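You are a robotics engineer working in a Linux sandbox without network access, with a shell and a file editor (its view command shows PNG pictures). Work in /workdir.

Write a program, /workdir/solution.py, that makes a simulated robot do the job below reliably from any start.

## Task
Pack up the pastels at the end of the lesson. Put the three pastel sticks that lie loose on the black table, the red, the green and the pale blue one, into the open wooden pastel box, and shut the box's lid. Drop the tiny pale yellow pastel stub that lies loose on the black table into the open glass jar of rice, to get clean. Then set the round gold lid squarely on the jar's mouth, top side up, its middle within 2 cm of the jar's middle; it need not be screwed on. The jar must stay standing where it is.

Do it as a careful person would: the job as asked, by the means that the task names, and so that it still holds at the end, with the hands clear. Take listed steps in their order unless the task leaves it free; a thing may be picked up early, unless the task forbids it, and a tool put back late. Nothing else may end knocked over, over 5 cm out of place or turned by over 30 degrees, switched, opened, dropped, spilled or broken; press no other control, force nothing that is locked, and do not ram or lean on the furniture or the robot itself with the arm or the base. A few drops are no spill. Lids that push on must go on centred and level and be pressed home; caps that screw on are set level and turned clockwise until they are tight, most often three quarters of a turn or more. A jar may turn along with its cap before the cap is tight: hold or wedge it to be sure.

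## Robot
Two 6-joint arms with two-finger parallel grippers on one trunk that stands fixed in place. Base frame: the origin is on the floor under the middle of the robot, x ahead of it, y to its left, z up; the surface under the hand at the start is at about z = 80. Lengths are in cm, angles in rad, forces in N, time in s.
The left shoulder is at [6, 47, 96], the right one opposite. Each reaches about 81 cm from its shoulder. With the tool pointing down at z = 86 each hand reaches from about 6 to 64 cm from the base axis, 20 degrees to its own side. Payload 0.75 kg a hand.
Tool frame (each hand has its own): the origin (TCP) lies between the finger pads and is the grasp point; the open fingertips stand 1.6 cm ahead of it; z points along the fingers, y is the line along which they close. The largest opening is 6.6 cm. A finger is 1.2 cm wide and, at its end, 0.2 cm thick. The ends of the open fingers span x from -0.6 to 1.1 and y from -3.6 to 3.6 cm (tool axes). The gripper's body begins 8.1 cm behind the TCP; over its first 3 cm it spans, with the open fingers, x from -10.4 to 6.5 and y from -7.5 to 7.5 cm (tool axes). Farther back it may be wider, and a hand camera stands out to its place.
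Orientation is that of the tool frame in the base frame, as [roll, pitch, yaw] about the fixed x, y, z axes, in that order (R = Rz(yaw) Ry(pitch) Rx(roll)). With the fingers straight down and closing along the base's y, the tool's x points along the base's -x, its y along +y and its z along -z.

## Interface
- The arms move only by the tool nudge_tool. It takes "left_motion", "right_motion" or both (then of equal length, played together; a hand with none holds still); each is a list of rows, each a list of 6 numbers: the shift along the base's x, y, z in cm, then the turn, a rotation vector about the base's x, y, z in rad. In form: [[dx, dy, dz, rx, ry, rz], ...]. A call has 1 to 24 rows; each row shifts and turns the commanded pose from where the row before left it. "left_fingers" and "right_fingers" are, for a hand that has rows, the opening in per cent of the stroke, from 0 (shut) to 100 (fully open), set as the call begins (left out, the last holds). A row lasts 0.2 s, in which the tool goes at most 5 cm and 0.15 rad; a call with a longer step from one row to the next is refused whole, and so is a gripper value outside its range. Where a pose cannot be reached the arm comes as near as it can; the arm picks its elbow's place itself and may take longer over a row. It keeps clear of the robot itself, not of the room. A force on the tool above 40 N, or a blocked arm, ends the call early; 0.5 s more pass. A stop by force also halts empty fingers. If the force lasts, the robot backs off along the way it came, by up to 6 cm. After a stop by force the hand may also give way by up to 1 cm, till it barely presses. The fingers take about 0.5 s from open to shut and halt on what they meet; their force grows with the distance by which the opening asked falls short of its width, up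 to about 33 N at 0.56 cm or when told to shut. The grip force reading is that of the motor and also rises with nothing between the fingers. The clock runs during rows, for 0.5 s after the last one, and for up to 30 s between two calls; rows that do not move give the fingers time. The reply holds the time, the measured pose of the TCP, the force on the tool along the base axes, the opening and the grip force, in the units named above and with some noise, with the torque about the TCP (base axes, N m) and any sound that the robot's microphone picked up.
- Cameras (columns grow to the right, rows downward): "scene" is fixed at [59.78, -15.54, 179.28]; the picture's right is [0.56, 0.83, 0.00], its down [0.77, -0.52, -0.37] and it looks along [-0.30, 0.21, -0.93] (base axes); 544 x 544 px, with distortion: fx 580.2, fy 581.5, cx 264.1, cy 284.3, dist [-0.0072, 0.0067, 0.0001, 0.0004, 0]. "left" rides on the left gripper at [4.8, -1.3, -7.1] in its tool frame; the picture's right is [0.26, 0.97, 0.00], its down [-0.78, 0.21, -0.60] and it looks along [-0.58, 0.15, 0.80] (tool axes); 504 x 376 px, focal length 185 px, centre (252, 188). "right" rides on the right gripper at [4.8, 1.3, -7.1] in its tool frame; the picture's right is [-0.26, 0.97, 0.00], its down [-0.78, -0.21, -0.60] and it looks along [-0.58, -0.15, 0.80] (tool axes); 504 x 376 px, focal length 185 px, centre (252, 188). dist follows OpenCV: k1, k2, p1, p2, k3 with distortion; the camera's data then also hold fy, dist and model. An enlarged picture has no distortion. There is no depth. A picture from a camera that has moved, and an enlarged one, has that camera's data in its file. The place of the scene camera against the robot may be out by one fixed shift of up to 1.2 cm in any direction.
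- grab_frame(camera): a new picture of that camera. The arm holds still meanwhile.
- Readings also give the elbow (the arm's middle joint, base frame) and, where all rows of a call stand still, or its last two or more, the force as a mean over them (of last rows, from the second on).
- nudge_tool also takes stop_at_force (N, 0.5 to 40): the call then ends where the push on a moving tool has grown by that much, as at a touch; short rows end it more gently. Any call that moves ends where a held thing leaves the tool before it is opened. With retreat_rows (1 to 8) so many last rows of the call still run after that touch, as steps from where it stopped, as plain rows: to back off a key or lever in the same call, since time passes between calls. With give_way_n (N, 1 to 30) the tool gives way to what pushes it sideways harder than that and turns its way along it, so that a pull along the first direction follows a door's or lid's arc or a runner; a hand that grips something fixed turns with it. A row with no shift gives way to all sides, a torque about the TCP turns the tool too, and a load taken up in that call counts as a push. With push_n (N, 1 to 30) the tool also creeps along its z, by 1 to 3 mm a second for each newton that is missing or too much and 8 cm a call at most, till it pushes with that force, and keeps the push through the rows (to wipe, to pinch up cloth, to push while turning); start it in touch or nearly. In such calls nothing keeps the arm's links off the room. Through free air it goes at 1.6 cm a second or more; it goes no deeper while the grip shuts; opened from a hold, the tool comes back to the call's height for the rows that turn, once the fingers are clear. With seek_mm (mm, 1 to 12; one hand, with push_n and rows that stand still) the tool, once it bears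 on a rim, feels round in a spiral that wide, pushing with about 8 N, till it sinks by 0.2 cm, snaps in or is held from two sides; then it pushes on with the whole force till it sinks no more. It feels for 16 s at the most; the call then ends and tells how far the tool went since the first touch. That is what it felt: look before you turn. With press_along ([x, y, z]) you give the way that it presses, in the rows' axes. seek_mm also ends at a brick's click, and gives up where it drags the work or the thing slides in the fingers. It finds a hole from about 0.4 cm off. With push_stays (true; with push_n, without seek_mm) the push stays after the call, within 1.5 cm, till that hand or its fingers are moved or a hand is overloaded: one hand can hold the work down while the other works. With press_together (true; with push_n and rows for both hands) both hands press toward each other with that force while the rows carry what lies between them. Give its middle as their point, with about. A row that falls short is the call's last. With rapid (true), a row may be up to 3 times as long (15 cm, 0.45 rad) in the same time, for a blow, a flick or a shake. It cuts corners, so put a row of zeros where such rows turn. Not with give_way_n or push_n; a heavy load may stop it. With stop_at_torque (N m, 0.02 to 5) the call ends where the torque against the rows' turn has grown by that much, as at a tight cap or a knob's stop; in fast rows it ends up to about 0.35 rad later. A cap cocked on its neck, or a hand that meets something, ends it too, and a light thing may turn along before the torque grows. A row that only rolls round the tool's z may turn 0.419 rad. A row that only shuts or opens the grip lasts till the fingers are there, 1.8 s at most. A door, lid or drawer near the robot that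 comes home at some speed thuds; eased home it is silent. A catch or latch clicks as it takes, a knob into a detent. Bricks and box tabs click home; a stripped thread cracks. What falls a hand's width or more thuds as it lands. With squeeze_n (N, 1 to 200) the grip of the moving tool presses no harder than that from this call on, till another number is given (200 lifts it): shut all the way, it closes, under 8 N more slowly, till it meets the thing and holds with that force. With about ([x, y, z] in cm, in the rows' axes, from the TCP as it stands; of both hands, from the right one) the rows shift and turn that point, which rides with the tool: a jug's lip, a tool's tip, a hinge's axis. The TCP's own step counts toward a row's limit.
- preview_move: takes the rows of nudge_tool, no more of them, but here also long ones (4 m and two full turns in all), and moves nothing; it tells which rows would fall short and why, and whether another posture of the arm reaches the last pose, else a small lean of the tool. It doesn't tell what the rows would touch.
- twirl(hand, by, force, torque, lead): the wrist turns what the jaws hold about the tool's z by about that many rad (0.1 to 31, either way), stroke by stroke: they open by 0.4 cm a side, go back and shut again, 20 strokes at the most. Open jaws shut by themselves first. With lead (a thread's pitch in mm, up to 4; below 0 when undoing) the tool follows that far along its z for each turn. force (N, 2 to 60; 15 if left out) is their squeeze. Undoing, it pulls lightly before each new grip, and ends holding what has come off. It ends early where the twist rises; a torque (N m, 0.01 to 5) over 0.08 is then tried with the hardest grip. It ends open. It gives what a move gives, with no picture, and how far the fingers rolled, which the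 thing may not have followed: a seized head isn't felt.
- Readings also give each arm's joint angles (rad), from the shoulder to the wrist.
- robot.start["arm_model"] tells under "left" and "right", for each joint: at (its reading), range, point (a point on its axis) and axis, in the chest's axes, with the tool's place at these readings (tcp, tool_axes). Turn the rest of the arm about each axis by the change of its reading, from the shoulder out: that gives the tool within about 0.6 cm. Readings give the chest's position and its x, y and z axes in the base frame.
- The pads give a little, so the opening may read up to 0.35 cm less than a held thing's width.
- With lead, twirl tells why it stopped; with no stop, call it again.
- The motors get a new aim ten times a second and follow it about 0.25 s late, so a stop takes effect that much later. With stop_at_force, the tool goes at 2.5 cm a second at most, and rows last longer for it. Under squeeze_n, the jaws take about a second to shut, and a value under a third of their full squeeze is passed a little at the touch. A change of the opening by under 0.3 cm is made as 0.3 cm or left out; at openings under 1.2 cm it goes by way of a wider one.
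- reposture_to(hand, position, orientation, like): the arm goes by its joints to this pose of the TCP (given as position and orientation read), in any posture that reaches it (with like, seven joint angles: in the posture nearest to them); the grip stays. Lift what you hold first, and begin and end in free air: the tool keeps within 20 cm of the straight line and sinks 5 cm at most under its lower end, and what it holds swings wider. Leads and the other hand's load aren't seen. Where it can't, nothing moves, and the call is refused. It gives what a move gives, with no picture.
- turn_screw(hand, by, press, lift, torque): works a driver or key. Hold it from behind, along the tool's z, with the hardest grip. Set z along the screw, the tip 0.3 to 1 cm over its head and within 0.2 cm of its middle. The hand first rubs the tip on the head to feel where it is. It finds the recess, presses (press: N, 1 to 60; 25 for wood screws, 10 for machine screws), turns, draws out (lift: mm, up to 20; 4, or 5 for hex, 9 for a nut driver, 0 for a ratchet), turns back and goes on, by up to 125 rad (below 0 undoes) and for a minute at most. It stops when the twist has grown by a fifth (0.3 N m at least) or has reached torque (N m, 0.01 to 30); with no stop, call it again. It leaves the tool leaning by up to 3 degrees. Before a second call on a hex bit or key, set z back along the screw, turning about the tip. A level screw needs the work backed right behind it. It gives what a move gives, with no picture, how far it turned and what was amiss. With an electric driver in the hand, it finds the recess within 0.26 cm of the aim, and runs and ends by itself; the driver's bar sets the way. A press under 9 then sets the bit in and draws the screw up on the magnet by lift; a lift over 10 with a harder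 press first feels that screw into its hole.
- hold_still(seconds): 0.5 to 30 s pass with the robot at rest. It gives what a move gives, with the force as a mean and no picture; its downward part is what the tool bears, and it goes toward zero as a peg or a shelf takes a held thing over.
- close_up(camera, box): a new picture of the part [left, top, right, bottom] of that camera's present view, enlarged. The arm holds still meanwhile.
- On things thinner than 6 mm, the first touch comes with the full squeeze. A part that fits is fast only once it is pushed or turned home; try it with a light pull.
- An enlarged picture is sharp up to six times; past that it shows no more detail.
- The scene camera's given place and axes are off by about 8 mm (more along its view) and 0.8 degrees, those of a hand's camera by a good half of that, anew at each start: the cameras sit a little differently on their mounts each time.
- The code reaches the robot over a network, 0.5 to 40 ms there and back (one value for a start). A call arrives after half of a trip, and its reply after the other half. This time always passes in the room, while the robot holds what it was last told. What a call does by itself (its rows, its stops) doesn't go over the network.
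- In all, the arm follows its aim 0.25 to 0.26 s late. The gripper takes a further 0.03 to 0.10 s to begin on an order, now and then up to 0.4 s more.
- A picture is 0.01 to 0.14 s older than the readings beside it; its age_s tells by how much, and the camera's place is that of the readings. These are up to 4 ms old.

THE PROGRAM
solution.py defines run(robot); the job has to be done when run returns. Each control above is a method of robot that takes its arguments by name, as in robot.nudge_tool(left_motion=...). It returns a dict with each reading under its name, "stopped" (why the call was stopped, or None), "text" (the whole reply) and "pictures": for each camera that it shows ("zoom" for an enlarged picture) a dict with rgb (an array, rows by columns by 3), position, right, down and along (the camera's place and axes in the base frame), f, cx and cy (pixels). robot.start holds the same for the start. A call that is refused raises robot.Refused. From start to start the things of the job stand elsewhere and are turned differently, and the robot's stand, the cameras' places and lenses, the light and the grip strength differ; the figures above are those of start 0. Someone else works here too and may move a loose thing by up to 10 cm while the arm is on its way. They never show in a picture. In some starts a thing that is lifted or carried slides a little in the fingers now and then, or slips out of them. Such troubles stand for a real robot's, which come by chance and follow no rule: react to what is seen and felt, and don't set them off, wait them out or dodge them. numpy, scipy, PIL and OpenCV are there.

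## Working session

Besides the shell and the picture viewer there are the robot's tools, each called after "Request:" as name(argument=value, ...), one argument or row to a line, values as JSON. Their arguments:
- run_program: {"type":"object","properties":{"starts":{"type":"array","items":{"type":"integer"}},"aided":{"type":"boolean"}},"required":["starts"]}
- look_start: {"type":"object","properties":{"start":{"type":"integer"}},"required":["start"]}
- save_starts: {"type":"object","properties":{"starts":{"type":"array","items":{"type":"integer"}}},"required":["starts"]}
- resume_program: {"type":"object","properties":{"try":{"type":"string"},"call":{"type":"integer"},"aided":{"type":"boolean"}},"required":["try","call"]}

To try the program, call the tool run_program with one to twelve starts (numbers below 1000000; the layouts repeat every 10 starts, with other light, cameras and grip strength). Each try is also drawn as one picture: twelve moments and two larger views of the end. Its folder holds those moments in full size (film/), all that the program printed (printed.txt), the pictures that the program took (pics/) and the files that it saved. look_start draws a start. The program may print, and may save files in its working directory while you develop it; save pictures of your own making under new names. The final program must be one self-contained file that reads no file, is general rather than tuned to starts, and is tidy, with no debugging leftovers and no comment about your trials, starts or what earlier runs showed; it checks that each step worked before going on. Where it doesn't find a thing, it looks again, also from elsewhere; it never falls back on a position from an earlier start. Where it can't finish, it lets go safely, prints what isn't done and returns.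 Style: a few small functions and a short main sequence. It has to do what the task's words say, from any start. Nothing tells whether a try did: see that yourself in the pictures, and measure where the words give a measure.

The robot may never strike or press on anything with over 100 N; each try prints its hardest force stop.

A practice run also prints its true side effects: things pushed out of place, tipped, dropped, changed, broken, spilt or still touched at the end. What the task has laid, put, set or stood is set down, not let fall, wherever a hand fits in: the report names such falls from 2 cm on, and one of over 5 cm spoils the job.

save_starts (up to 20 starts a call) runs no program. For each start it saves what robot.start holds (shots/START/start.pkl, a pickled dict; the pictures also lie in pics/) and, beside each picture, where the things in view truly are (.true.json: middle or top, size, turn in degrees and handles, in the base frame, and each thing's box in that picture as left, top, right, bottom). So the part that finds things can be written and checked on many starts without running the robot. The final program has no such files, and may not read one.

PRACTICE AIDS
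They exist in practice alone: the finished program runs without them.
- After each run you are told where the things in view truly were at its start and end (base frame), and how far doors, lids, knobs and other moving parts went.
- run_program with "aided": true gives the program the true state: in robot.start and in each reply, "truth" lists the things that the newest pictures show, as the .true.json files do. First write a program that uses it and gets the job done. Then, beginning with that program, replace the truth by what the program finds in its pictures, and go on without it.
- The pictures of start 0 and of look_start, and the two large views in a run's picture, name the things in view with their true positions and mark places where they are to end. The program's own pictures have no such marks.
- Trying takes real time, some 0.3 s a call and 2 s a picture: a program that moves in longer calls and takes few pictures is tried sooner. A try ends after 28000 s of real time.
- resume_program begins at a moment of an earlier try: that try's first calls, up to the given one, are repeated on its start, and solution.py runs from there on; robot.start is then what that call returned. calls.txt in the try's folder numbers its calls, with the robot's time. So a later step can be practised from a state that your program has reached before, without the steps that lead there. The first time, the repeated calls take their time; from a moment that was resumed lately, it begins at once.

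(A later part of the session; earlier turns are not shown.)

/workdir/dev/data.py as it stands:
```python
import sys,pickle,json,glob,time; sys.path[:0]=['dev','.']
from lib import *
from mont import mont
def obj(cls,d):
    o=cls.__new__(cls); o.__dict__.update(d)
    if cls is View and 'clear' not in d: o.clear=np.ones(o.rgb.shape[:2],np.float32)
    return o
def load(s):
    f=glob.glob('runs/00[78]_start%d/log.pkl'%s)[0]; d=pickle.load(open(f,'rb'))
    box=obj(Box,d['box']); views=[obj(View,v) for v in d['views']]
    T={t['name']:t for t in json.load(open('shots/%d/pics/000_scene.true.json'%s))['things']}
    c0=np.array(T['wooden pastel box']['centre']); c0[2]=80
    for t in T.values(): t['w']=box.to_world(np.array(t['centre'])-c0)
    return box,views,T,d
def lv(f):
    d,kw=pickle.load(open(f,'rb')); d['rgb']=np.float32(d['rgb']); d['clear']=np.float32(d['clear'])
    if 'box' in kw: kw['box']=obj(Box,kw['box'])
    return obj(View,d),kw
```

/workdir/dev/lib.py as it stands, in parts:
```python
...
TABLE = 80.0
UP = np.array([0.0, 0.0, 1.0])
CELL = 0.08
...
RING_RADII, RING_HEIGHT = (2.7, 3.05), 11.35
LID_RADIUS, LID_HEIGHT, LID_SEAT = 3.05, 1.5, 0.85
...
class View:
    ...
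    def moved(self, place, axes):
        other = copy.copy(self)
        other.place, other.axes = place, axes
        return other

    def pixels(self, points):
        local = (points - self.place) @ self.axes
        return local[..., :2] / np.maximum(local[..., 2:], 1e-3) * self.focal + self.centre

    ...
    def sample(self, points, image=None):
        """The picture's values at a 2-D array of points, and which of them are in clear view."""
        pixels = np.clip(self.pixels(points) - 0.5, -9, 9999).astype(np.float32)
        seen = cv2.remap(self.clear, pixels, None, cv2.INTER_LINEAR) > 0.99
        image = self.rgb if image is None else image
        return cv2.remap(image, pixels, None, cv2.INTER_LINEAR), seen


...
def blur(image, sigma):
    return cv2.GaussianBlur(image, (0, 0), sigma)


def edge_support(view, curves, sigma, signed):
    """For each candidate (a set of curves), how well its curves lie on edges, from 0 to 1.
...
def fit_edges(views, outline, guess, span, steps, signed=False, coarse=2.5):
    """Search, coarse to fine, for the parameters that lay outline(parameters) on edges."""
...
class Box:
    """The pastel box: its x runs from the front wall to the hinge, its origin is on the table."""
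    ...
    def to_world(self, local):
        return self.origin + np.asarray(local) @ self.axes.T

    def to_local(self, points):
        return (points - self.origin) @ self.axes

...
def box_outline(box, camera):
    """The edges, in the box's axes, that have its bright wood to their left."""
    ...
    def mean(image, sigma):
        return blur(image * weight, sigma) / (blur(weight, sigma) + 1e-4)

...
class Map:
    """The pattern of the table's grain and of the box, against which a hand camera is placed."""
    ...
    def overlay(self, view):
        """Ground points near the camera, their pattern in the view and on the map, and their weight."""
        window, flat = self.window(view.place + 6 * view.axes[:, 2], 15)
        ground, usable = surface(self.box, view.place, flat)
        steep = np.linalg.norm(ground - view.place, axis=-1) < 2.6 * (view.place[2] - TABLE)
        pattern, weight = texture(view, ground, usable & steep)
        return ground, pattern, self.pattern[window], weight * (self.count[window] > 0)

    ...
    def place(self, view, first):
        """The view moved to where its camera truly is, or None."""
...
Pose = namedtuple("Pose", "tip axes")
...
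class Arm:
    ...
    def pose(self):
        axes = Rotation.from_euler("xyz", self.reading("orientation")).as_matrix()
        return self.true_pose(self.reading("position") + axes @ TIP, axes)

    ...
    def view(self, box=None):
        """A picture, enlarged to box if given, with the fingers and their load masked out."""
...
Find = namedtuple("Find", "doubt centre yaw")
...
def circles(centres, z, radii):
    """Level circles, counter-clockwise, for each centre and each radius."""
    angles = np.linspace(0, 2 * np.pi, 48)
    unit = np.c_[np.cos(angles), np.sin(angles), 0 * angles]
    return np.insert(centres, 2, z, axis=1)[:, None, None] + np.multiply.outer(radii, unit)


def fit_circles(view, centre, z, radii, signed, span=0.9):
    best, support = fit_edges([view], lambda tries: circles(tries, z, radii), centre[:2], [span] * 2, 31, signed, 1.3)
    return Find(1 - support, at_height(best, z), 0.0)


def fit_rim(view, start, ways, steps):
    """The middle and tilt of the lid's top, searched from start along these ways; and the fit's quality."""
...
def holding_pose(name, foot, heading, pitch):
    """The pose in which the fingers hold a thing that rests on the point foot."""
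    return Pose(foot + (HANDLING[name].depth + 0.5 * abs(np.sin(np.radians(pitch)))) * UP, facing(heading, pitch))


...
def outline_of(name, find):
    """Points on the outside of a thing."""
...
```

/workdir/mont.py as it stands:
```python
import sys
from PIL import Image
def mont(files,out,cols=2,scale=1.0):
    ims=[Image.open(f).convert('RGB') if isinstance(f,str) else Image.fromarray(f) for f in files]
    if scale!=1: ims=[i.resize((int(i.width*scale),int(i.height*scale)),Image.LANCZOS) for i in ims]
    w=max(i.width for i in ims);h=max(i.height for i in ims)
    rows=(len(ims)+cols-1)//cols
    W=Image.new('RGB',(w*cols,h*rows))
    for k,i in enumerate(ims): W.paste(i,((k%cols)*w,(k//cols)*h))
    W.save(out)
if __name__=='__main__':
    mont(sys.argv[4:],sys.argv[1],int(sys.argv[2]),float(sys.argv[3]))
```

```bash
cd /workdir && cat > dev/t18.py <<'E'
from data import *
ims=[]
for f in sorted(glob.glob('runs/017_start33/v*_ring.pkl'))[:15]:
    v,kw=lv(f)
    print(f[-13:],kw['key'],v.place-kw['jar'])
    ims.append(np.ascontiguousarray(np.uint8(255*(v.rgb/255)**0.8)))
print(kw['truth'])
mont([ims[i] for i in (0,1,2,5,10,13)],'pics/m.png',3,1.0)
E
python3 dev/t18.py
```

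```text
v014_ring.pkl (270, -15, 1.5, 0, 0) [ 0.48  1.65 13.25]
v015_ring.pkl (270, -15, 5, 0, 0) [ 0.61  1.9  16.27]
v016_ring.pkl (270, -15, 1.5, 3, 0) [ 0.6  -1.25 12.94]
v017_ring.pkl (270, -15, 1.5, 1.5, 2) [ 2.71  0.34 13.1 ]
v018_ring.pkl (270, -15, 1.0, 0, 0) [ 0.78  1.64 12.34]
v020_ring.pkl (300, 0, 1.5, 0, 0) [-1.6   3.96 12.14]
v021_ring.pkl (300, 0, 5, 0, 0) [-1.53  4.1  15.61]
v022_ring.pkl (300, 0, 1.5, 3, 0) [-0.03  1.33 12.36]
v023_ring.pkl (300, 0, 1.5, 1.5, 2) [ 1.07  3.57 12.18]
v024_ring.pkl (300, 0, 1.0, 0, 0) [-1.27  4.07 11.55]
v026_ring.pkl (330, 15, 1.5, 0, 0) [-5.19  3.58 10.79]
v027_ring.pkl (330, 15, 5, 0, 0) [-5.15  3.74 14.08]
v028_ring.pkl (330, 15, 1.5, 3, 0) [-2.68  2.22 11.03]
v029_ring.pkl (330, 15, 1.5, 1.5, 2) [-2.5   4.83 10.77]
v030_ring.pkl (330, 15, 1.0, 0, 0) [-5.04  3.87 10.35]
([{'name': 'scarlet pastel', 'centre': [36.3, 29.7, 80.6], 'size': [5.4, 1.5, 1.3], 'yaw': -8.0, 'tilt': 0, 'foot_top_z': [80.0, 81.3]}, {'name': 'wooden pastel box', 'centre': [40.0, 12.0, 81.1], 'size': [27.0, 17.0, 2.2], 'yaw': -90.0, 'tilt': 0, 'foot_top_z': [80.0, 82.2]}, {'name': 'leaf green pastel', 'centre': [38.1, 41.7, 80.6], 'size': [5.4, 1.4, 1.3], 'yaw': -157.0, 'tilt': 1, 'foot_top_z': [80.0, 81.3]}, {'name': 'sky blue pastel', 'centre': [26.8, 13.7, 80.7], 'size': [3.8, 1.5, 1.3], 'yaw': 53.0, 'tilt': 0, 'foot_top_z': [80.0, 81.3]}, {'name': 'pastel box lid', 'centre': [51.9, 12.0, 90.5], 'handles': [[53.8, 12.0, 99.3]], 'moves': 'turns', 'axis': [0.0, 1.0, 0.0], 'pivot': [48.7, 12.0, 82.2], 'now': 104.0, 'shut_open': [0.0, 104.0]}, {'name': 'butter pastel stub', 'centre': [27.3, -28.2, 80.7], 'size': [2.1, 1.5, 1.4], 'yaw': -123.0, 'tilt': 1, 'foot_top_z': [80.0, 81.4]}, {'name': 'rice jar', 'centre': [33.2, -7.2, 86.4], 'size': [7.2, 7.2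, 12.8], 'yaw': -100.0, 'tilt': 0, 'foot_top_z': [80.0, 92.8]}, {'name': 'jar lid', 'centre': [40.0, -21.0, 80.7], 'size': [6.1, 6.1, 1.5], 'yaw': -90.0, 'tilt': 0, 'foot_top_z': [80.0, 81.5]}, {'name': 'rose pastel', 'centre': [35.8, 1.1, 81.4], 'size': [5.8, 1.4, 1.3], 'yaw': 1.0, 'tilt': 0, 'foot_top_z': [80.8, 82.1]}, {'name': 'crimson pastel', 'centre': [36.0, 4.8, 81.4], 'size': [5.5, 1.4, 1.3], 'yaw': 0.0, 'tilt': 0, 'foot_top_z': [80.8, 82.1]}, {'name': 'ash grey pastel', 'centre': [44.1, 1.1, 81.4], 'size': [5.8, 1.5, 1.3], 'yaw': 2.0, 'tilt': 0, 'foot_top_z': [80.8, 82.1]}, {'name': 'umber pastel', 'centre': [44.1, 4.6, 81.5], 'size': [4.3, 1.5, 1.3], 'yaw': 3.0, 'tilt': 0, 'foot_top_z': [80.8, 82.1]}, {'name': 'pine green pastel', 'centre': [44.2, 8.4, 81.4], 'size': [5.2, 1.4, 1.3], 'yaw': -2.0, 'tilt': 0, 'foot_top_z': [80.8, 82.1]}, {'name': 'ochre pastel', 'centre': [36.0, 12.1, 81.5], 'size': [5.4, 1.5, 1.3], 'yaw': -1.0, 'tilt': 0, 'foot_top_z': [80.8, 82.1]}, {'name': 'oak moulding sample', 'centre': [53.0, -9.5, 80.5], 'size': [6.2, 1.3, 1.0], 'yaw': 108.0, 'tilt': 0, 'foot_top_z': [80.0, 81.0]}, {'name': 'graphite stick', 'centre': [52.1, -14.1, 80.3], 'size': [3.4, 0.6, 0.6], 'yaw': 122.0, 'tilt': 0, 'foot_top_z': [80.0, 80.6]}], None)
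```

View /workdir/pics/m.png

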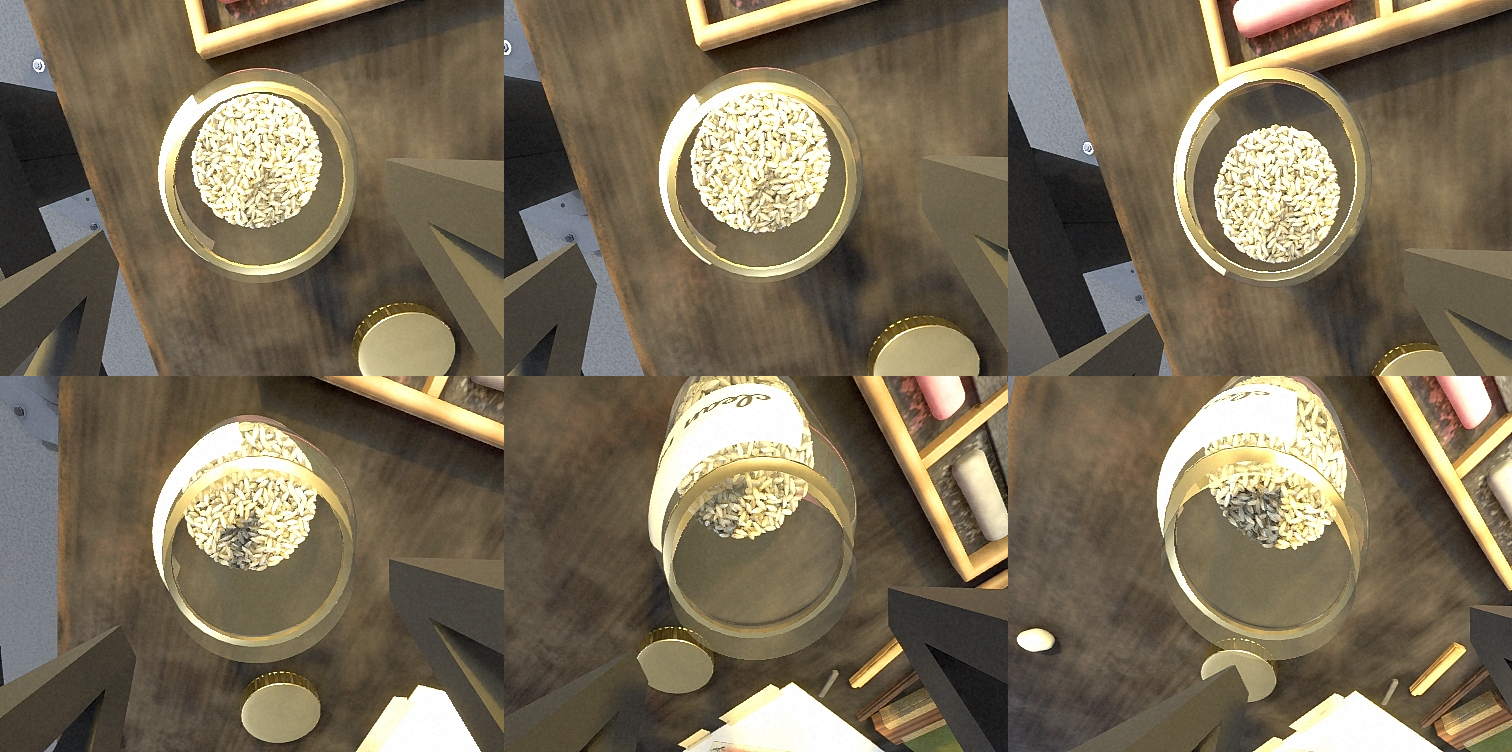

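```bash
cd /workdir && cat > dev/t18.py <<'E'
from data import *
ims=[]
fs=sorted(glob.glob('runs/017_start33/v*_ring.pkl'))
for i in (0,2,3,5,7,10,13,20,25):
    v,kw=lv(fs[i])
    fd=fit_circles(v,kw['jar'],TABLE+RING_HEIGHT,RING_RADII,False,0.9)
    print(kw['key'],v.place-kw['jar'],fd.centre-kw['jar'],round(fd.doubt,2))
    a=np.linspace(0,2*np.pi,1400); r=np.arange(2.2,3.9,0.0125)
    g=fd.centre+r[:,None,None]*np.c_[np.cos(a),np.sin(a),0*a][None]
    im=v.sample(g)[0]
    im=np.ascontiguousarray(np.uint8(255*(im/255)**0.8))
    for rr in (2.7,3.05): im[int((rr-2.2)/0.0125),::12]=(255,0,0)
    im[-2:]=0
    ims.append(im)
cv2.imwrite('pics/m.png',np.vstack(ims)[...,::-1])
E
python3 dev/t18.py
```

```text
(270, -15, 1.5, 0, 0) [ 0.48  1.65 13.25] [0.17 0.   0.  ] 0.36
(270, -15, 1.5, 3, 0) [ 0.6  -1.25 12.94] [ 0.25 -0.02  0.  ] 0.28
(270, -15, 1.5, 1.5, 2) [ 2.71  0.34 13.1 ] [ 0.33 -0.01  0.  ] 0.32
(300, 0, 1.5, 0, 0) [-1.6   3.96 12.14] [0.16 0.03 0.  ] 0.4
(300, 0, 1.5, 3, 0) [-0.03  1.33 12.36] [0.25 0.03 0.  ] 0.32
(330, 15, 1.5, 0, 0) [-5.19  3.58 10.79] [0.11 0.02 0.  ] 0.44
(330, 15, 1.5, 1.5, 2) [-2.5   4.83 10.77] [0.2  0.08 0.  ] 0.45
(180, -15, 1.5, 0, 0) [ 1.64 -0.77 13.16] [ 0.19 -0.12  0.  ] 0.29
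(90, 0, 1.5, 0, 0) [-0.83 -4.14 12.44] [ 0.14 -0.15  0.  ] 0.38
```

View /workdir/pics/m.png

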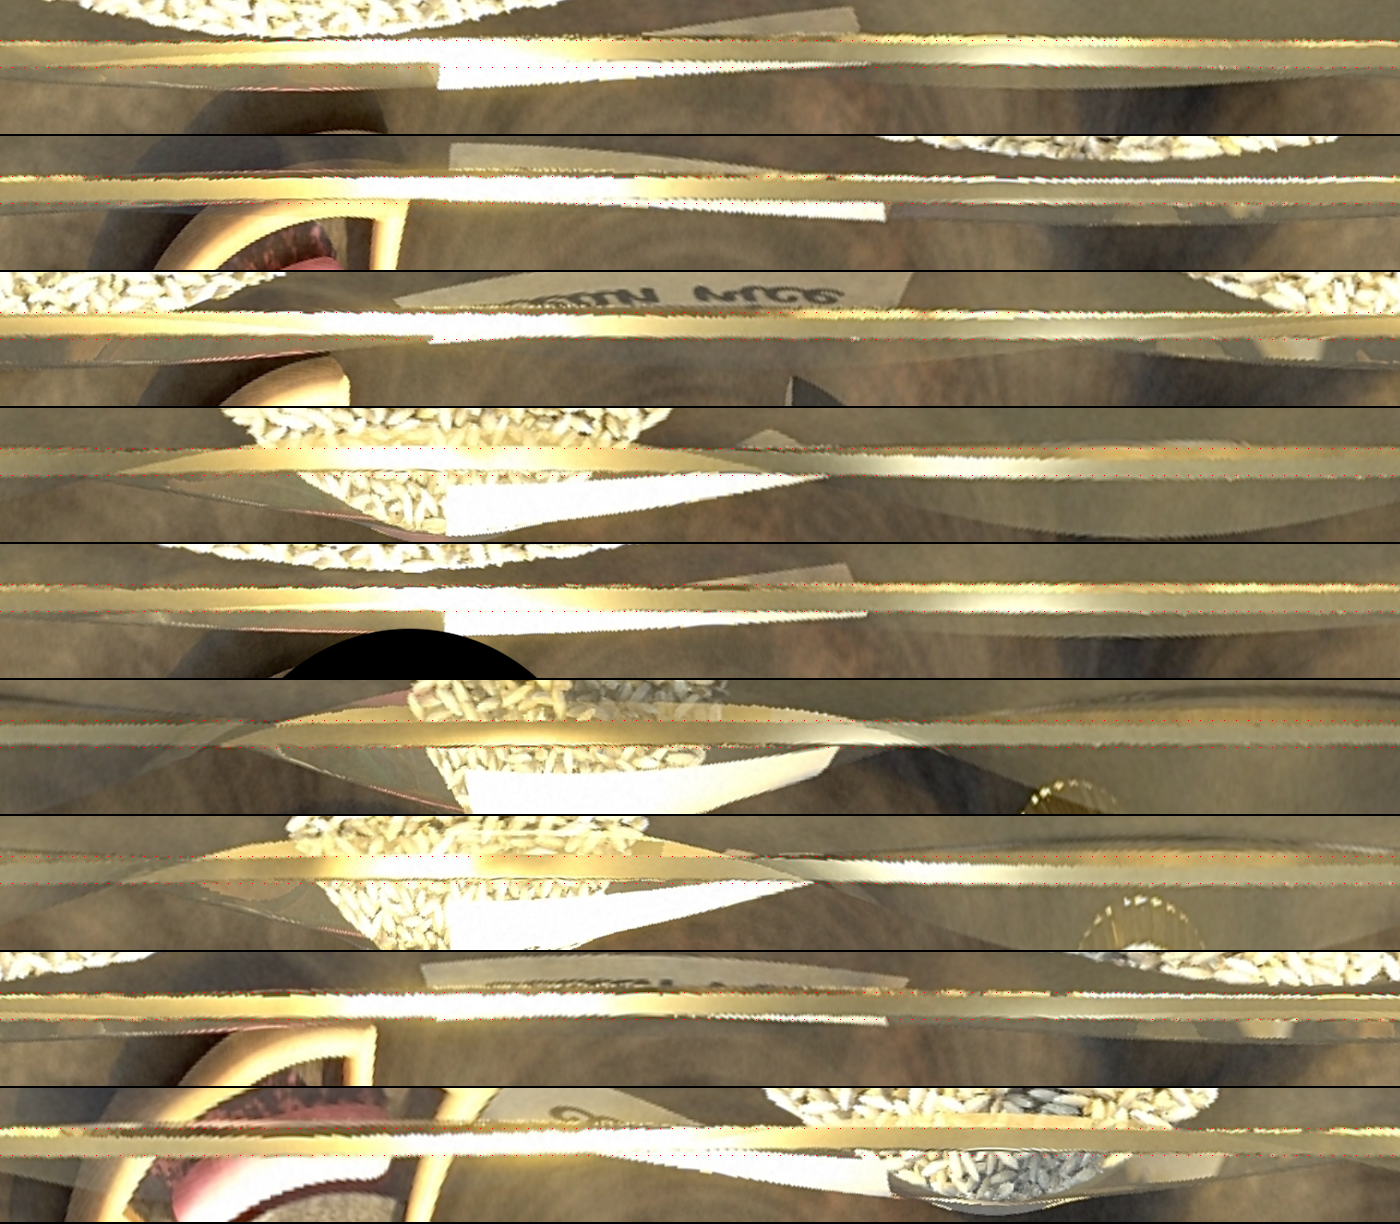

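```bash
cd /workdir && cat > dev/t19.py <<'E'
from data import *
def fit_ring(view, centre, span, rise, steps=(31,)):
    ray=(centre-view.place)/(centre-view.place)[2]
    ways=np.array([[span,0,0],[0,span,0],rise*ray])
    ring=circles(np.zeros((1,2)),0,RING_RADII)
    f=fit_circles(view,centre,centre[2],RING_RADII,False,span)
    ways[:2]*=0.25/span
    best,support=fit_edges([view],lambda t:ring+(f.centre+t@ways)[:,None,None],[0,0,0],[1,1,1],13,False,1.5)
    return f, f.centre+best@ways,support
if __name__=='__main__':
  for s in (33,39):
    for f in sorted(glob.glob('runs/017_start%d/v*_ring.pkl'%s)):
        v,kw=lv(f); pose=Pose(*kw['pose']); h,p=kw['key'][:2]
        t0=time.time(); f0,c,sup=fit_ring(v,kw['jar'],0.9,0.8); t0=time.time()-t0
        foot=pose.tip-holding_pose('lid',np.zeros(3),0,p).tip
        pts=outline_of('lid',Find(0,foot+1.5*UP,0))
        cv2.fillConvexPoly(v.clear, cv2.convexHull(np.int32(v.pixels(pts))), 0)
        f1,c2,sup2=fit_ring(v,kw['jar'],0.9,0.8)
        vis=v.sample(circles(c[None,:2],c[2],RING_RADII)[0])[1].mean()
        print(s,kw['key'],f0.centre-kw['jar'],c-kw['jar'],round(sup,2),'| masked',round(vis,2),c2-c,round(sup2,2),round(t0,2))
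E
python3 dev/t19.py
```

```text
33 (270, -15, 1.5, 0, 0) [0.17 0.   0.  ] [ 0.2  -0.04 -0.2 ] 0.73 | masked 0.0 [1.05 1.3  0.8 ] 0.21 0.15
33 (270, -15, 5, 0, 0) [0.12 0.02 0.  ] [0.16 0.28 0.81] 0.66 | masked 0.0 [ 1.09  1.1  -0.09] 0.16 0.14
33 (270, -15, 1.5, 3, 0) [ 0.25 -0.02  0.  ] [ 0.25 -0.02 -0.01] 0.72 | masked 0.55 [-0.03 -0.04  0.05] 0.67 0.13
33 (270, -15, 1.5, 1.5, 2) [ 0.33 -0.01  0.  ] [ 0.29 -0.03 -0.1 ] 0.71 | masked 0.34 [-0.2   0.13 -0.6 ] 0.48 0.14
33 (270, -15, 1.0, 0, 0) [0.2  0.04 0.  ] [ 0.22 -0.06 -0.23] 0.7 | masked 0.0 [0.87 1.24 0.68] 0.22 0.13
33 (300, 0, 1.5, 0, 0) [0.16 0.03 0.  ] [0.15 0.02 0.  ] 0.6 | masked 0.21 [-0.65  0.71 -0.03] 0.29 0.14
33 (300, 0, 5, 0, 0) [0.15 0.03 0.  ] [0.14 0.05 0.07] 0.65 | masked 0.25 [-0.29  0.64  0.18] 0.3 0.14
33 (300, 0, 1.5, 3, 0) [0.25 0.03 0.  ] [0.25 0.03 0.  ] 0.68 | masked 0.65 [-0.01  0.01 -0.08] 0.6 0.14
33 (300, 0, 1.5, 1.5, 2) [0.27 0.06 0.  ] [ 0.27  0.05 -0.04] 0.64 | masked 0.49 [-0.15  0.42 -0.36] 0.46 0.14
33 (300, 0, 1.0, 0, 0) [0.17 0.03 0.  ] [ 0.17  0.01 -0.05] 0.65 | masked 0.14 [-0.62  0.76 -0.45] 0.28 0.14
33 (330, 15, 1.5, 0, 0) [0.11 0.02 0.  ] [0.1  0.02 0.  ] 0.56 | masked 0.41 [ 0.02 -0.02 -0.15] 0.34 0.14
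33 (330, 15, 5, 0, 0) [ 0.11 -0.01  0.  ] [ 0.12 -0.02 -0.05] 0.57 | masked 0.52 [-0.01  0.01  0.07] 0.48 0.14
33 (330, 15, 1.5, 3, 0) [0.19 0.03 0.  ] [ 0.2   0.03 -0.03] 0.68 | masked 0.53 [-0.   -0.   -0.02] 0.61 0.13
33 (330, 15, 1.5, 1.5, 2) [0.2  0.08 0.  ] [ 0.24  0.05 -0.11] 0.57 | masked 0.6 [-0.03  0.01  0.12] 0.57 0.13
33 (330, 15, 1.0, 0, 0) [ 0.11 -0.02  0.  ] [0.1  0.01 0.07] 0.56 | masked 0.35 [-0.67  0.46  0.44] 0.31 0.14
33 (330, 25, 1.5, 0, 0) [0.09 0.01 0.  ] [ 0.2  -0.03 -0.13] 0.56 | masked 0.48 [-0.35  0.25 -0.03] 0.38 0.14
33 (330, 25, 5, 0, 0) [0.09 0.05 0.  ] [ 0.12  0.02 -0.08] 0.6 | masked 0.65 [-0.01  0.01  0.04] 0.59 0.14
33 (330, 25, 1.5, 3, 0) [0.18 0.08 0.  ] [0.17 0.08 0.03] 0.64 | masked 0.49 [-0.01 -0.01  0.03] 0.55 0.14
33 (330, 25, 1.5, 1.5, 2) [0.19 0.04 0.  ] [0.19 0.08 0.07] 0.56 | masked 0.65 [-0.   -0.01 -0.01] 0.58 0.14
33 (330, 25, 1.0, 0, 0) [0.08 0.02 0.  ] [0.06 0.04 0.05] 0.59 | masked 0.44 [-0. -0. -0.] 0.42 0.14
33 (180, -15, 1.5, 0, 0) [ 0.19 -0.12  0.  ] [ 0.2  -0.12 -0.03] 0.72 | masked 0.0 [ 0.6  -1.    0.85] 0.09 0.14
33 (180, -15, 5, 0, 0) [ 0.18 -0.02  0.  ] [ 0.16 -0.03  0.18] 0.68 | masked 0.0 [ 1.06 -1.29  0.34] 0.07 0.13
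33 (180, -15, 1.5, 3, 0) [ 0.09 -0.09  0.  ] [ 0.12 -0.12 -0.12] 0.75 | masked 0.55 [ 0.04 -0.   -0.11] 0.72 0.13
33 (180, -15, 1.5, 1.5, 2) [ 0.18 -0.13  0.  ] [ 0.18 -0.13  0.01] 0.7 | masked 0.46 [ 0.04  0.03 -0.14] 0.59 0.13
33 (180, -15, 1.0, 0, 0) [ 0.25 -0.05  0.  ] [ 0.26 -0.04 -0.04] 0.72 | masked 0.0 [ 0.74 -0.57  1.11] 0.09 0.14
33 (90, 0, 1.5, 0, 0) [ 0.14 -0.15  0.  ] [ 0.17 -0.14 -0.09] 0.62 | masked 0.28 [-0.21 -0.62 -0.58] 0.32 0.13
33 (90, 0, 5, 0, 0) [ 0.12 -0.13  0.  ] [ 0.12 -0.13  0.  ] 0.63 | masked 0.34 [-0.21 -0.66 -0.54] 0.37 0.13
33 (90, 0, 1.5, 3, 0) [ 0.12 -0.07  0.  ] [ 0.12 -0.08 -0.03] 0.67 | masked 0.64 [ 0.01 -0.01 -0.07] 0.66 0.14
33 (90, 0, 1.5, 1.5, 2) [ 0.06 -0.09  0.  ] [ 0.07 -0.13 -0.13] 0.64 | masked 0.55 [ 0.01 -0.   -0.04] 0.61 0.16
33 (90, 0, 1.0, 0, 0) [ 0.12 -0.13  0.  ] [ 0.12 -0.13 -0.01] 0.67 | masked 0.22 [-0.16 -0.63 -0.49] 0.34 0.18
39 (270, -15, 1.5, 0, 0) [-0.04 -0.07  0.  ] [-0.06 -0.02  0.17] 0.68 | masked 0.0 [1.1  0.97 0.  ] 0.1 0.19
39 (270, -15, 5, 0, 0) [-0.01 -0.09  0.  ] [-0.03 -0.03  0.21] 0.66 | masked 0.0 [1.03 1.05 0.39] 0.05 0.29
39 (270, -15, 1.5, 3, 0) [-0.08 -0.08  0.  ] [-0.05 -0.09  0.09] 0.74 | masked 0.53 [-0.04  0.    0.07] 0.62 0.36
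39 (270, -15, 1.5, 1.5, 2) [-0.1  -0.01  0.  ] [-0.1  -0.02  0.01] 0.69 | masked 0.32 [-0.17  0.18 -0.41] 0.45 0.18
39 (270, -15, 1.0, 0, 0) [-0.06 -0.08  0.  ] [-0.04 -0.02  0.11] 0.69 | masked 0.0 [1.03 0.97 0.44] 0.1 0.18
39 (300, 0, 1.5, 0, 0) [-0.07 -0.11  0.  ] [-0.08 -0.02  0.12] 0.63 | masked 0.26 [-0.12  0.52  0.26] 0.32 0.17
39 (300, 0, 5, 0, 0) [-0.05 -0.11  0.  ] [-0.05 -0.11  0.04] 0.69 | masked 0.25 [-0.13  0.61  0.77] 0.34 0.18
39 (300, 0, 1.5, 3, 0) [-0.11 -0.06  0.  ] [-0.1  -0.05  0.09] 0.73 | masked 0.61 [-0.    0.01 -0.03] 0.69 0.17
39 (300, 0, 1.5, 1.5, 2) [-0.09 -0.04  0.  ] [-0.06 -0.03  0.1 ] 0.7 | masked 0.48 [-0.11 -0.09 -0.26] 0.54 0.19
39 (300, 0, 1.0, 0, 0) [-0.08 -0.03  0.  ] [-0.1  -0.01  0.08] 0.61 | masked 0.22 [-0.1   0.54  0.27] 0.32 0.19
39 (330, 15, 1.5, 0, 0) [-0.13 -0.07  0.  ] [-0.13 -0.14  0.11] 0.53 | masked 0.39 [-0.17  0.16 -0.62] 0.39 0.21
39 (330, 15, 5, 0, 0) [-0.08 -0.1   0.  ] [-0.07 -0.15  0.14] 0.51 | masked 0.52 [-0.03  0.06 -0.15] 0.47 0.2
39 (330, 15, 1.5, 3, 0) [-0.13 -0.13  0.  ] [-0.14 -0.11  0.05] 0.62 | masked 0.47 [ 0.02 -0.03  0.05] 0.5 0.19
39 (330, 15, 1.5, 1.5, 2) [-0.17 -0.02  0.  ] [-0.17  0.    0.18] 0.51 | masked 0.59 [-0.05 -0.13 -0.21] 0.56 0.18
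39 (330, 15, 1.0, 0, 0) [-0.16 -0.06  0.  ] [-0.13 -0.13  0.1 ] 0.52 | masked 0.38 [-0.17  0.17 -0.61] 0.41 0.17
39 (330, 25, 1.5, 0, 0) [-0.1  -0.08  0.  ] [-0.2  -0.01  0.25] 0.55 | masked 0.5 [ 0.06 -0.03 -0.16] 0.5 0.18
39 (330, 25, 5, 0, 0) [-0.12 -0.07  0.  ] [-0.15 -0.04  0.1 ] 0.52 | masked 0.67 [ 0.06 -0.03  0.01] 0.53 0.17
39 (330, 25, 1.5, 3, 0) [-0.11 -0.23  0.  ] [-0.13 -0.14  0.11] 0.57 | masked 0.47 [-0.    0.    0.01] 0.49 0.18
39 (330, 25, 1.5, 1.5, 2) [-0.21 -0.05  0.  ] [-0.21 -0.04  0.03] 0.57 | masked 0.67 [-0.02  0.07  0.22] 0.62 0.2
39 (330, 25, 1.0, 0, 0) [-0.13 -0.06  0.  ] [-0.23 -0.01  0.24] 0.6 | masked 0.48 [ 0.03 -0.03 -0.11] 0.47 0.23
39 (180, -15, 1.5, 0, 0) [-0.06  0.03  0.  ] [-0.07  0.04  0.08] 0.67 | masked 0.0 [ 0.69 -0.37 -0.09] 0.09 0.18
39 (180, -15, 5, 0, 0) [-0.04 -0.01  0.  ] [ 0.03 -0.02  0.31] 0.68 | masked 0.0 [ 1.27 -1.08  0.41] 0.1 0.18
39 (180, -15, 1.5, 3, 0) [0.05 0.08 0.  ] [-0.03  0.06  0.23] 0.73 | masked 0.52 [ 0.06  0.01 -0.13] 0.68 0.27
39 (180, -15, 1.5, 1.5, 2) [0.   0.05 0.  ] [0.   0.03 0.04] 0.63 | masked 0.4 [-0.02 -0.05  0.06] 0.49 0.18
39 (180, -15, 1.0, 0, 0) [-0.05  0.06  0.  ] [-0.01  0.03  0.1 ] 0.69 | masked 0.0 [ 0.97 -1.17  0.3 ] 0.11 0.17
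39 (90, 0, 1.5, 0, 0) [ 0.04 -0.07  0.  ] [-0.02 -0.11  0.15] 0.63 | masked 0.19 [-0.25 -0.63 -0.18] 0.3 0.18
39 (90, 0, 5, 0, 0) [ 0.05 -0.02  0.  ] [-0.01 -0.09  0.23] 0.62 | masked 0.35 [-0.11 -0.61 -1.04] 0.35 0.18
39 (90, 0, 1.5, 3, 0) [0.06 0.   0.  ] [-0.02  0.03  0.26] 0.64 | masked 0.61 [ 0.02 -0.01 -0.08] 0.65 0.17
39 (90, 0, 1.5, 1.5, 2) [ 0.02 -0.06  0.  ] [-0.05 -0.07  0.13] 0.65 | masked 0.5 [ 0.02 -0.   -0.02] 0.52 0.17
39 (90, 0, 1.0, 0, 0) [ 0.03 -0.09  0.  ] [ 0.03 -0.09  0.02] 0.63 | masked 0.18 [-0.53 -0.66  0.72] 0.31 0.17
```

```bash
cd /workdir && cat > dev/t20.py <<'E'
from data import *
for f in sorted(glob.glob('runs/015_start*/v*_held.pkl')):
    v,kw=lv(f)
    if kw['name']!='lid': continue
    here=Pose(*kw['pose']); pitch=np.degrees(np.arcsin(-here.axes[2,0]))
    top = here.tip + LID_HEIGHT * UP - holding_pose("lid", np.zeros(3), 0, pitch).tip
    ways = np.array([np.r_[0.9 * np.cross(here.axes[:, 1], UP), 0, 0, 0], np.r_[0.9 * UP, 0, 0, 0], np.r_[0, 0, 0, 0.3 * here.axes[:, 1]]])
    fit, support = fit_rim(v, np.r_[top, 0, 0, 0], ways, 23)
    w2=np.vstack([ways*[[.2],[.2],[.15]], np.r_[0.2*here.axes[:,1],0,0,0]])
    fit2,s2=fit_rim(v,fit,w2,9)
    B=np.array([np.cross(here.axes[:, 1], UP),here.axes[:,1],UP])
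    print(f[9:24],round(pitch),B@(fit[:3]-top),np.degrees(B@fit[3:])[1].round(1),round(support,2),'|',B@(fit2[:3]-top),np.degrees(B@fit2[3:])[1].round(1),round(s2,2))
E
python3 dev/t20.py
cat > dev/t21.py <<'E'
from data import *
out=[]
for f in sorted(glob.glob('runs/015_start*/v*_held.pkl')):
    v,kw=lv(f)
    if kw['name']=='lid': continue
    box=kw['box']; r=[]
    for d in ((0,0),(0.3,0),(0,0.3),(0.7,0),(0,0.7),(2,2),(0,3.66),(4,0),(-5,5)):
        b=Box(*(box.origin[:2]+d),box.yaw)
        r.append(edge_support(v,b.to_world(box_outline(b,v.place))[None],2.0,True)[0])
    print(f[9:24],kw['name'],np.array(r))
E
python3 dev/t21.py
```

```text
start1010/v075_ 0 [ 0.14 -0.    0.24] 0.7 0.71 | [0.14 0.01 0.23] 0.5 0.73
start1010/v080_ -1 [0.16 0.   0.08] 3.4 0.7 | [ 0.15 -0.    0.08] 3.3 0.7
start1010/v090_ 0 [0.05 0.   0.3 ] 1.1 0.71 | [0.09 0.05 0.3 ] 1.7 0.74
start1010/v100_ -1 [ 0.29 -0.    0.39] 0.0 0.67 | [0.26 0.04 0.44] 0.4 0.72
start102/v075_h 15 [-0.01 -0.    0.03] -0.9 0.66 | [ 0.07 -0.03  0.01] 0.3 0.64
start215/v075_h 25 [0.15 0.   0.04] -0.5 0.72 | [ 0.15 -0.01  0.04] -0.7 0.74
start215/v080_h 25 [ 0.25 -0.    0.06] 1.7 0.74 | [ 0.27 -0.01  0.04] 1.7 0.75
start215/v090_h 0 [ 0.26 -0.    0.4 ] 2.3 0.71 | [ 0.25 -0.01  0.38] 2.0 0.72
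start215/v100_h -1 [ 0.31 -0.    0.19] 0.7 0.77 | [ 0.31 -0.01  0.2 ] 0.8 0.77
start331/v075_h 0 [0.16 0.   0.24] -1.6 0.65 | [0.16 0.01 0.22] -2.0 0.65
start331/v080_h 0 [ 0.12 -0.    0.48] -3.2 0.68 | [ 0.12 -0.    0.48] -3.2 0.68
start331/v085_h 0 [ 0.09 -0.    0.62] -8.1 0.66 | [ 0.07 -0.02  0.66] -7.1 0.68
start331/v095_h 0 [ 0.12 -0.    0.31] 0.3 0.67 | [0.1  0.03 0.36] 0.8 0.7
start447/v075_h 15 [ 0.05 -0.    0.01] -4.0 0.7 | [0.05 0.01 0.01] -3.9 0.71
start447/v080_h 15 [ 0.03 -0.    0.01] -8.3 0.71 | [0.02 0.01 0.04] -7.9 0.72
start447/v085_h 15 [ 0.03 -0.    0.01] -8.5 0.69 | [0.02 0.01 0.04] -8.2 0.7
start447/v095_h 15 [ 0.33 -0.   -0.09] -1.3 0.69 | [ 0.35  0.03 -0.11] -1.1 0.71
start553/v075_h 0 [0.08 0.   0.09] 0.5 0.67 | [0.13 0.   0.1 ] 1.7 0.65
start668/v075_h 14 [ 0.11 -0.   -0.02] -0.9 0.7 | [ 0.17 -0.02 -0.01] 1.3 0.65
start668/v080_h 15 [ 0.15 -0.    0.05] -2.1 0.61 | [0.18 0.01 0.02] -2.3 0.62
start774/v075_h 15 [ 0.05 -0.    0.14] 0.2 0.7 | [-0.01  0.02  0.11] -1.0 0.73
start774/v085_h -1 [0.09 0.   0.76] -20.5 0.65 | [0.01 0.03 0.71] -24.1 0.74
start774/v095_h -1 [0.01 0.   0.33] -0.6 0.72 | [0.01 0.01 0.33] -0.5 0.74
start774/v115_h 0 [0.14 0.   0.23] -1.1 0.71 | [0.15 0.01 0.23] -1.2 0.72
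start774/v120_h 0 [0.13 0.   0.34] -3.1 0.7 | [0.06 0.09 0.46] -1.4 0.73
start774/v130_h 0 [0.16 0.   0.25] -1.0 0.72 | [0.13 0.03 0.28] -0.3 0.75
start774/v150_h -1 [0.19 0.   0.61] -0.5 0.71 | [0.14 0.06 0.7 ] 1.3 0.75
start774/v155_h 0 [-0.14  0.    0.82] -13.0 0.7 | [-0.14  0.04  0.91] -10.8 0.73
start774/v165_h 0 [0.19 0.   0.25] -0.4 0.74 | [ 0.19 -0.    0.24] -0.6 0.74
start886/v075_h 15 [ 0.15 -0.    0.08] 0.2 0.73 | [0.13 0.01 0.1 ] 0.5 0.74
start886/v085_h 14 [ 0.4  -0.    0.11] 1.4 0.71 | [ 0.42 -0.01  0.1 ] 1.3 0.71
start886/v090_h 15 [ 0.38 -0.    0.17] -2.8 0.72 | [ 0.38 -0.    0.17] -2.7 0.72
start886/v095_h 15 [ 0.37 -0.    0.19] -5.6 0.73 | [ 0.38 -0.01  0.19] -5.7 0.73
start886/v105_h 15 [ 0.63 -0.    0.08] 0.0 0.66 | [0.61 0.03 0.12] 0.2 0.7
start886/v110_h 15 [0.5  0.   0.21] 0.7 0.66 | [0.56 0.06 0.11] -1.1 0.71
start886/v115_h 15 [ 0.55 -0.    0.23] 1.7 0.69 | [0.5  0.03 0.27] 2.3 0.71
start886/v135_h 15 [ 0.34  0.   -0.16] -0.7 0.7 | [ 0.32  0.03 -0.15] -0.2 0.74
start886/v140_h 15 [ 0.35  0.   -0.05] 0.3 0.76 | [ 0.36 -0.   -0.06] 0.3 0.76
start886/v145_h 15 [ 0.34  0.   -0.05] -0.8 0.76 | [ 0.34  0.01 -0.04] -0.7 0.77
start886/v155_h 15 [ 0.3   0.   -0.31] 0.1 0.7 | [ 0.33  0.   -0.34] -0.2 0.7
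start886/v160_h 15 [ 0.26 -0.   -0.08] -4.3 0.65 | [ 0.27 -0.01 -0.09] -4.7 0.66
start886/v165_h 15 [ 0.25  0.   -0.04] -11.8 0.65 | [ 0.29 -0.02 -0.07] -12.6 0.64
start886/v185_h 15 [ 0.44  0.   -0.31] 0.4 0.7 | [ 0.44  0.01 -0.32] 0.5 0.7
start999/v075_h 0 [-0.01 -0.    0.16] 0.2 0.67 | [-0.01 -0.03  0.12] -0.3 0.69
start1010/v020_ red stick [0.23 0.24 0.09 0.23 0.04 0.08 0.18 0.09 0.03]
start1010/v032_ green stick [0.18 0.16 0.11 0.16 0.03 0.09 0.2  0.08 0.01]
start1010/v044_ blue stick [0.12 0.09 0.02 0.11 0.03 0.03 0.11 0.08 0.02]
start102/v020_h red stick [0.19 0.18 0.03 0.18 0.03 0.07 0.15 0.04 0.01]
start102/v032_h green stick [0.22 0.19 0.04 0.19 0.02 0.06 0.22 0.15 0.01]
start102/v044_h blue stick [0.11 0.09 0.01 0.1  0.03 0.02 0.1  0.09 0.01]
start215/v020_h red stick [0.25 0.26 0.07 0.26 0.04 0.09 0.2  0.09 0.01]
start215/v032_h green stick [0.15 0.16 0.11 0.14 0.03 0.06 0.15 0.13 0.01]
start215/v044_h blue stick [0.07 0.07 0.06 0.05 0.02 0.04 0.06 0.08 0.  ]
start331/v020_h red stick [0.24 0.26 0.03 0.23 0.04 0.05 0.17 0.07 0.02]
start331/v032_h green stick [0.26 0.25 0.04 0.25 0.03 0.06 0.26 0.18 0.01]
start331/v044_h blue stick [0.1  0.1  0.03 0.09 0.04 0.04 0.09 0.07 0.02]
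start447/v020_h red stick [0.15 0.15 0.03 0.15 0.03 0.07 0.13 0.03 0.01]
start447/v032_h green stick [0.23 0.21 0.07 0.21 0.03 0.07 0.22 0.15 0.01]
start447/v044_h blue stick [0.12 0.12 0.03 0.11 0.02 0.03 0.1  0.1  0.  ]
start553/v020_h red stick [0.18 0.18 0.09 0.18 0.05 0.08 0.16 0.06 0.02]
start553/v032_h green stick [0.23 0.22 0.06 0.21 0.02 0.1  0.24 0.19 0.  ]
start553/v044_h blue stick [0.08 0.08 0.02 0.07 0.04 0.01 0.06 0.06 0.02]
start668/v020_h red stick [0.23 0.22 0.04 0.21 0.04 0.1  0.19 0.16 0.01]
start668/v032_h green stick [0.26 0.26 0.05 0.24 0.04 0.08 0.27 0.19 0.01]
start668/v044_h blue stick [0.14 0.14 0.03 0.14 0.03 0.01 0.14 0.13 0.02]
start774/v020_h red stick [0.2  0.2  0.04 0.18 0.05 0.06 0.14 0.15 0.02]
start774/v032_h green stick [0.25 0.25 0.05 0.22 0.03 0.08 0.25 0.17 0.01]
start774/v044_h blue stick [0.09 0.07 0.02 0.06 0.03 0.02 0.09 0.04 0.01]
start886/v020_h red stick [0.17 0.18 0.04 0.18 0.04 0.09 0.16 0.06 0.02]
start886/v032_h green stick [0.26 0.25 0.04 0.22 0.04 0.1  0.26 0.18 0.01]
start886/v044_h blue stick [0.13 0.14 0.03 0.13 0.03 0.03 0.11 0.11 0.  ]
start999/v020_h red stick [0.19 0.16 0.04 0.17 0.05 0.06 0.14 0.15 0.  ]
start999/v032_h green stick [0.12 0.13 0.04 0.11 0.03 0.07 0.13 0.08 0.  ]
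start999/v044_h blue stick [0.09 0.07 0.01 0.07 0.03 0.   0.06 0.05 0.02]
```

```bash
cd /workdir && cat > dev/t21.py <<'E'
from data import *
for s in (102,447,668,999):
    fs=sorted(glob.glob('runs/015_start%d/v*.pkl'%s))
    tiles=[lv(f) for f in fs if 'tile' in f][:8]
    chart=Map(tiles[0][1]['box'],[t[0] for t in tiles])
    for i,f in enumerate(fs):
        if 'look' in f and ('held' in fs[min(i+2,len(fs)-1)] or 45<i<52):
            v,kw=lv(f); chart.box=kw['box']
            p=chart.place(v,False)
            if p is None: print(f,'none'); continue
            r=[]
            for d in (0,0.3,0.6,1.0,3.66):
                q=p.moved(p.place+[0,d,0],p.axes)
                ground, pattern, known, weight = chart.overlay(q)
                pattern, known = blur(pattern * weight, 1), blur(known * weight, 1)
                ins=(ground[...,2]>TABLE)&(weight>0)
                r.append(2*(pattern*known)[ins].sum()/((pattern**2+known**2)[ins].sum()+1e-6))
            print(f[9:30],chart.box.to_local(p.place),round(p.dbg),round(ins.sum()*CELL**2),np.array(r))
E
python3 dev/t21.py
```

```text
start102/v018_look.pk [-11.14  -4.89  10.5 ] 124 173 [ 0.7   0.4  -0.02 -0.26  0.45]
start102/v030_look.pk [-3.11 -1.3  10.86] 151 164 [ 0.78  0.4  -0.07 -0.26  0.6 ]
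start102/v042_look.pk [-3.29  9.7  10.64] 170 80 [ 0.71  0.39  0.02 -0.21  0.53]
start102/v047_look.pk [14.42 25.64 21.55] 230 29 [0.66 0.48 0.32 0.21 0.3 ]
start102/v048_look.pk [-7.92 15.88 15.26] 125 0 [0. 0. 0. 0. 0.]
start102/v049_look.pk [-9.76  7.06 16.46] 145 0 [0. 0. 0. 0. 0.]
start102/v050_look.pk [-11.55 -26.15  27.81] 408 0 [0. 0. 0. 0. 0.]
start102/v051_look.pk [  6.98 -24.85  15.92] 323 0 [0. 0. 0. 0. 0.]
start102/v073_look.pk [ -5.19 -22.94  22.41] 130 0 [0. 0. 0. 0. 0.]
start447/v018_look.pk [-11.37  -5.02  10.59] 148 176 [ 0.72  0.4  -0.03 -0.28  0.46]
start447/v030_look.pk [-4.23 -1.44  8.87] 117 167 [ 0.64  0.33 -0.05 -0.25  0.47]
start447/v042_look.pk [ 5.29 11.94 13.38] 168 85 [0.8  0.5  0.16 0.01 0.52]
start447/v047_look.pk [14.65 25.58 21.39] 220 29 [0.67 0.57 0.37 0.18 0.31]
start447/v048_look.pk [-7.73 16.53 15.45] 157 0 [0. 0. 0. 0. 0.]
start447/v049_look.pk [-9.91  6.77 16.26] 141 0 [0. 0. 0. 0. 0.]
start447/v050_look.pk [-11.18 -25.96  27.05] 484 0 [0. 0. 0. 0. 0.]
start447/v051_look.pk [ -8.83 -36.92  15.32] 353 0 [0. 0. 0. 0. 0.]
start447/v073_look.pk [  0.67 -20.4   21.93] 124 0 [0. 0. 0. 0. 0.]
start447/v078_look.pk [  0.79 -20.32  22.24] 133 0 [0. 0. 0. 0. 0.]
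start447/v083_look.pk [ -0.16 -20.46  22.22] 125 0 [0. 0. 0. 0. 0.]
start447/v093_look.pk [  0.19 -20.68  22.07] 120 0 [0. 0. 0. 0. 0.]
start668/v018_look.pk [-2.01 -1.73 15.04] 313 291 [ 0.88  0.47 -0.02 -0.19  0.51]
start668/v030_look.pk [-4.54 -1.95 10.85] 192 222 [ 0.75  0.45  0.02 -0.16  0.56]
start668/v042_look.pk [-4.45  9.02 11.02] 246 116 [ 0.77  0.47  0.14 -0.1   0.58]
start668/v047_look.pk [15.42 26.17 22.89] 216 23 [0.67 0.64 0.48 0.27 0.38]
start668/v048_look.pk [-8.99 15.82 16.48] 152 0 [0. 0. 0. 0. 0.]
start668/v049_look.pk [-11.57   7.32  17.06] 188 0 [0. 0. 0. 0. 0.]
start668/v050_look.pk [ -9.87 -27.35  27.76] 426 0 [0. 0. 0. 0. 0.]
start668/v051_look.pk [-20.36 -28.94  13.63] 196 0 [0. 0. 0. 0. 0.]
start668/v073_look.pk [ -2.15 -23.26  23.1 ] 116 0 [0. 0. 0. 0. 0.]
start668/v078_look.pk [ -1.87 -22.95  22.33] 94 0 [0. 0. 0. 0. 0.]
start999/v018_look.pk [-2.87 -2.8  13.41] 171 180 [ 0.85  0.48  0.03 -0.19  0.48]
start999/v030_look.pk [-2.73 -1.25 10.65] 141 151 [ 0.8   0.41 -0.06 -0.28  0.59]
start999/v042_look.pk [-2.91  9.84 10.31] 149 69 [ 0.64  0.35 -0.04 -0.27  0.41]
start999/v047_look.pk [14.15 25.75 20.64] 160 28 [0.49 0.35 0.23 0.21 0.24]
start999/v048_look.pk [-7.49 15.33 14.91] 102 0 [0. 0. 0. 0. 0.]
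start999/v049_look.pk [-9.62  6.93 16.03] 118 0 [0. 0. 0. 0. 0.]
start999/v050_look.pk [-11.03 -26.2   27.56] 390 0 [0. 0. 0. 0. 0.]
start999/v051_look.pk [ -9.16 -32.37  14.5 ] 251 0 [0. 0. 0. 0. 0.]
start999/v073_look.pk [ -7.62 -23.75  24.01] 178 0 [0. 0. 0. 0. 0.]
```

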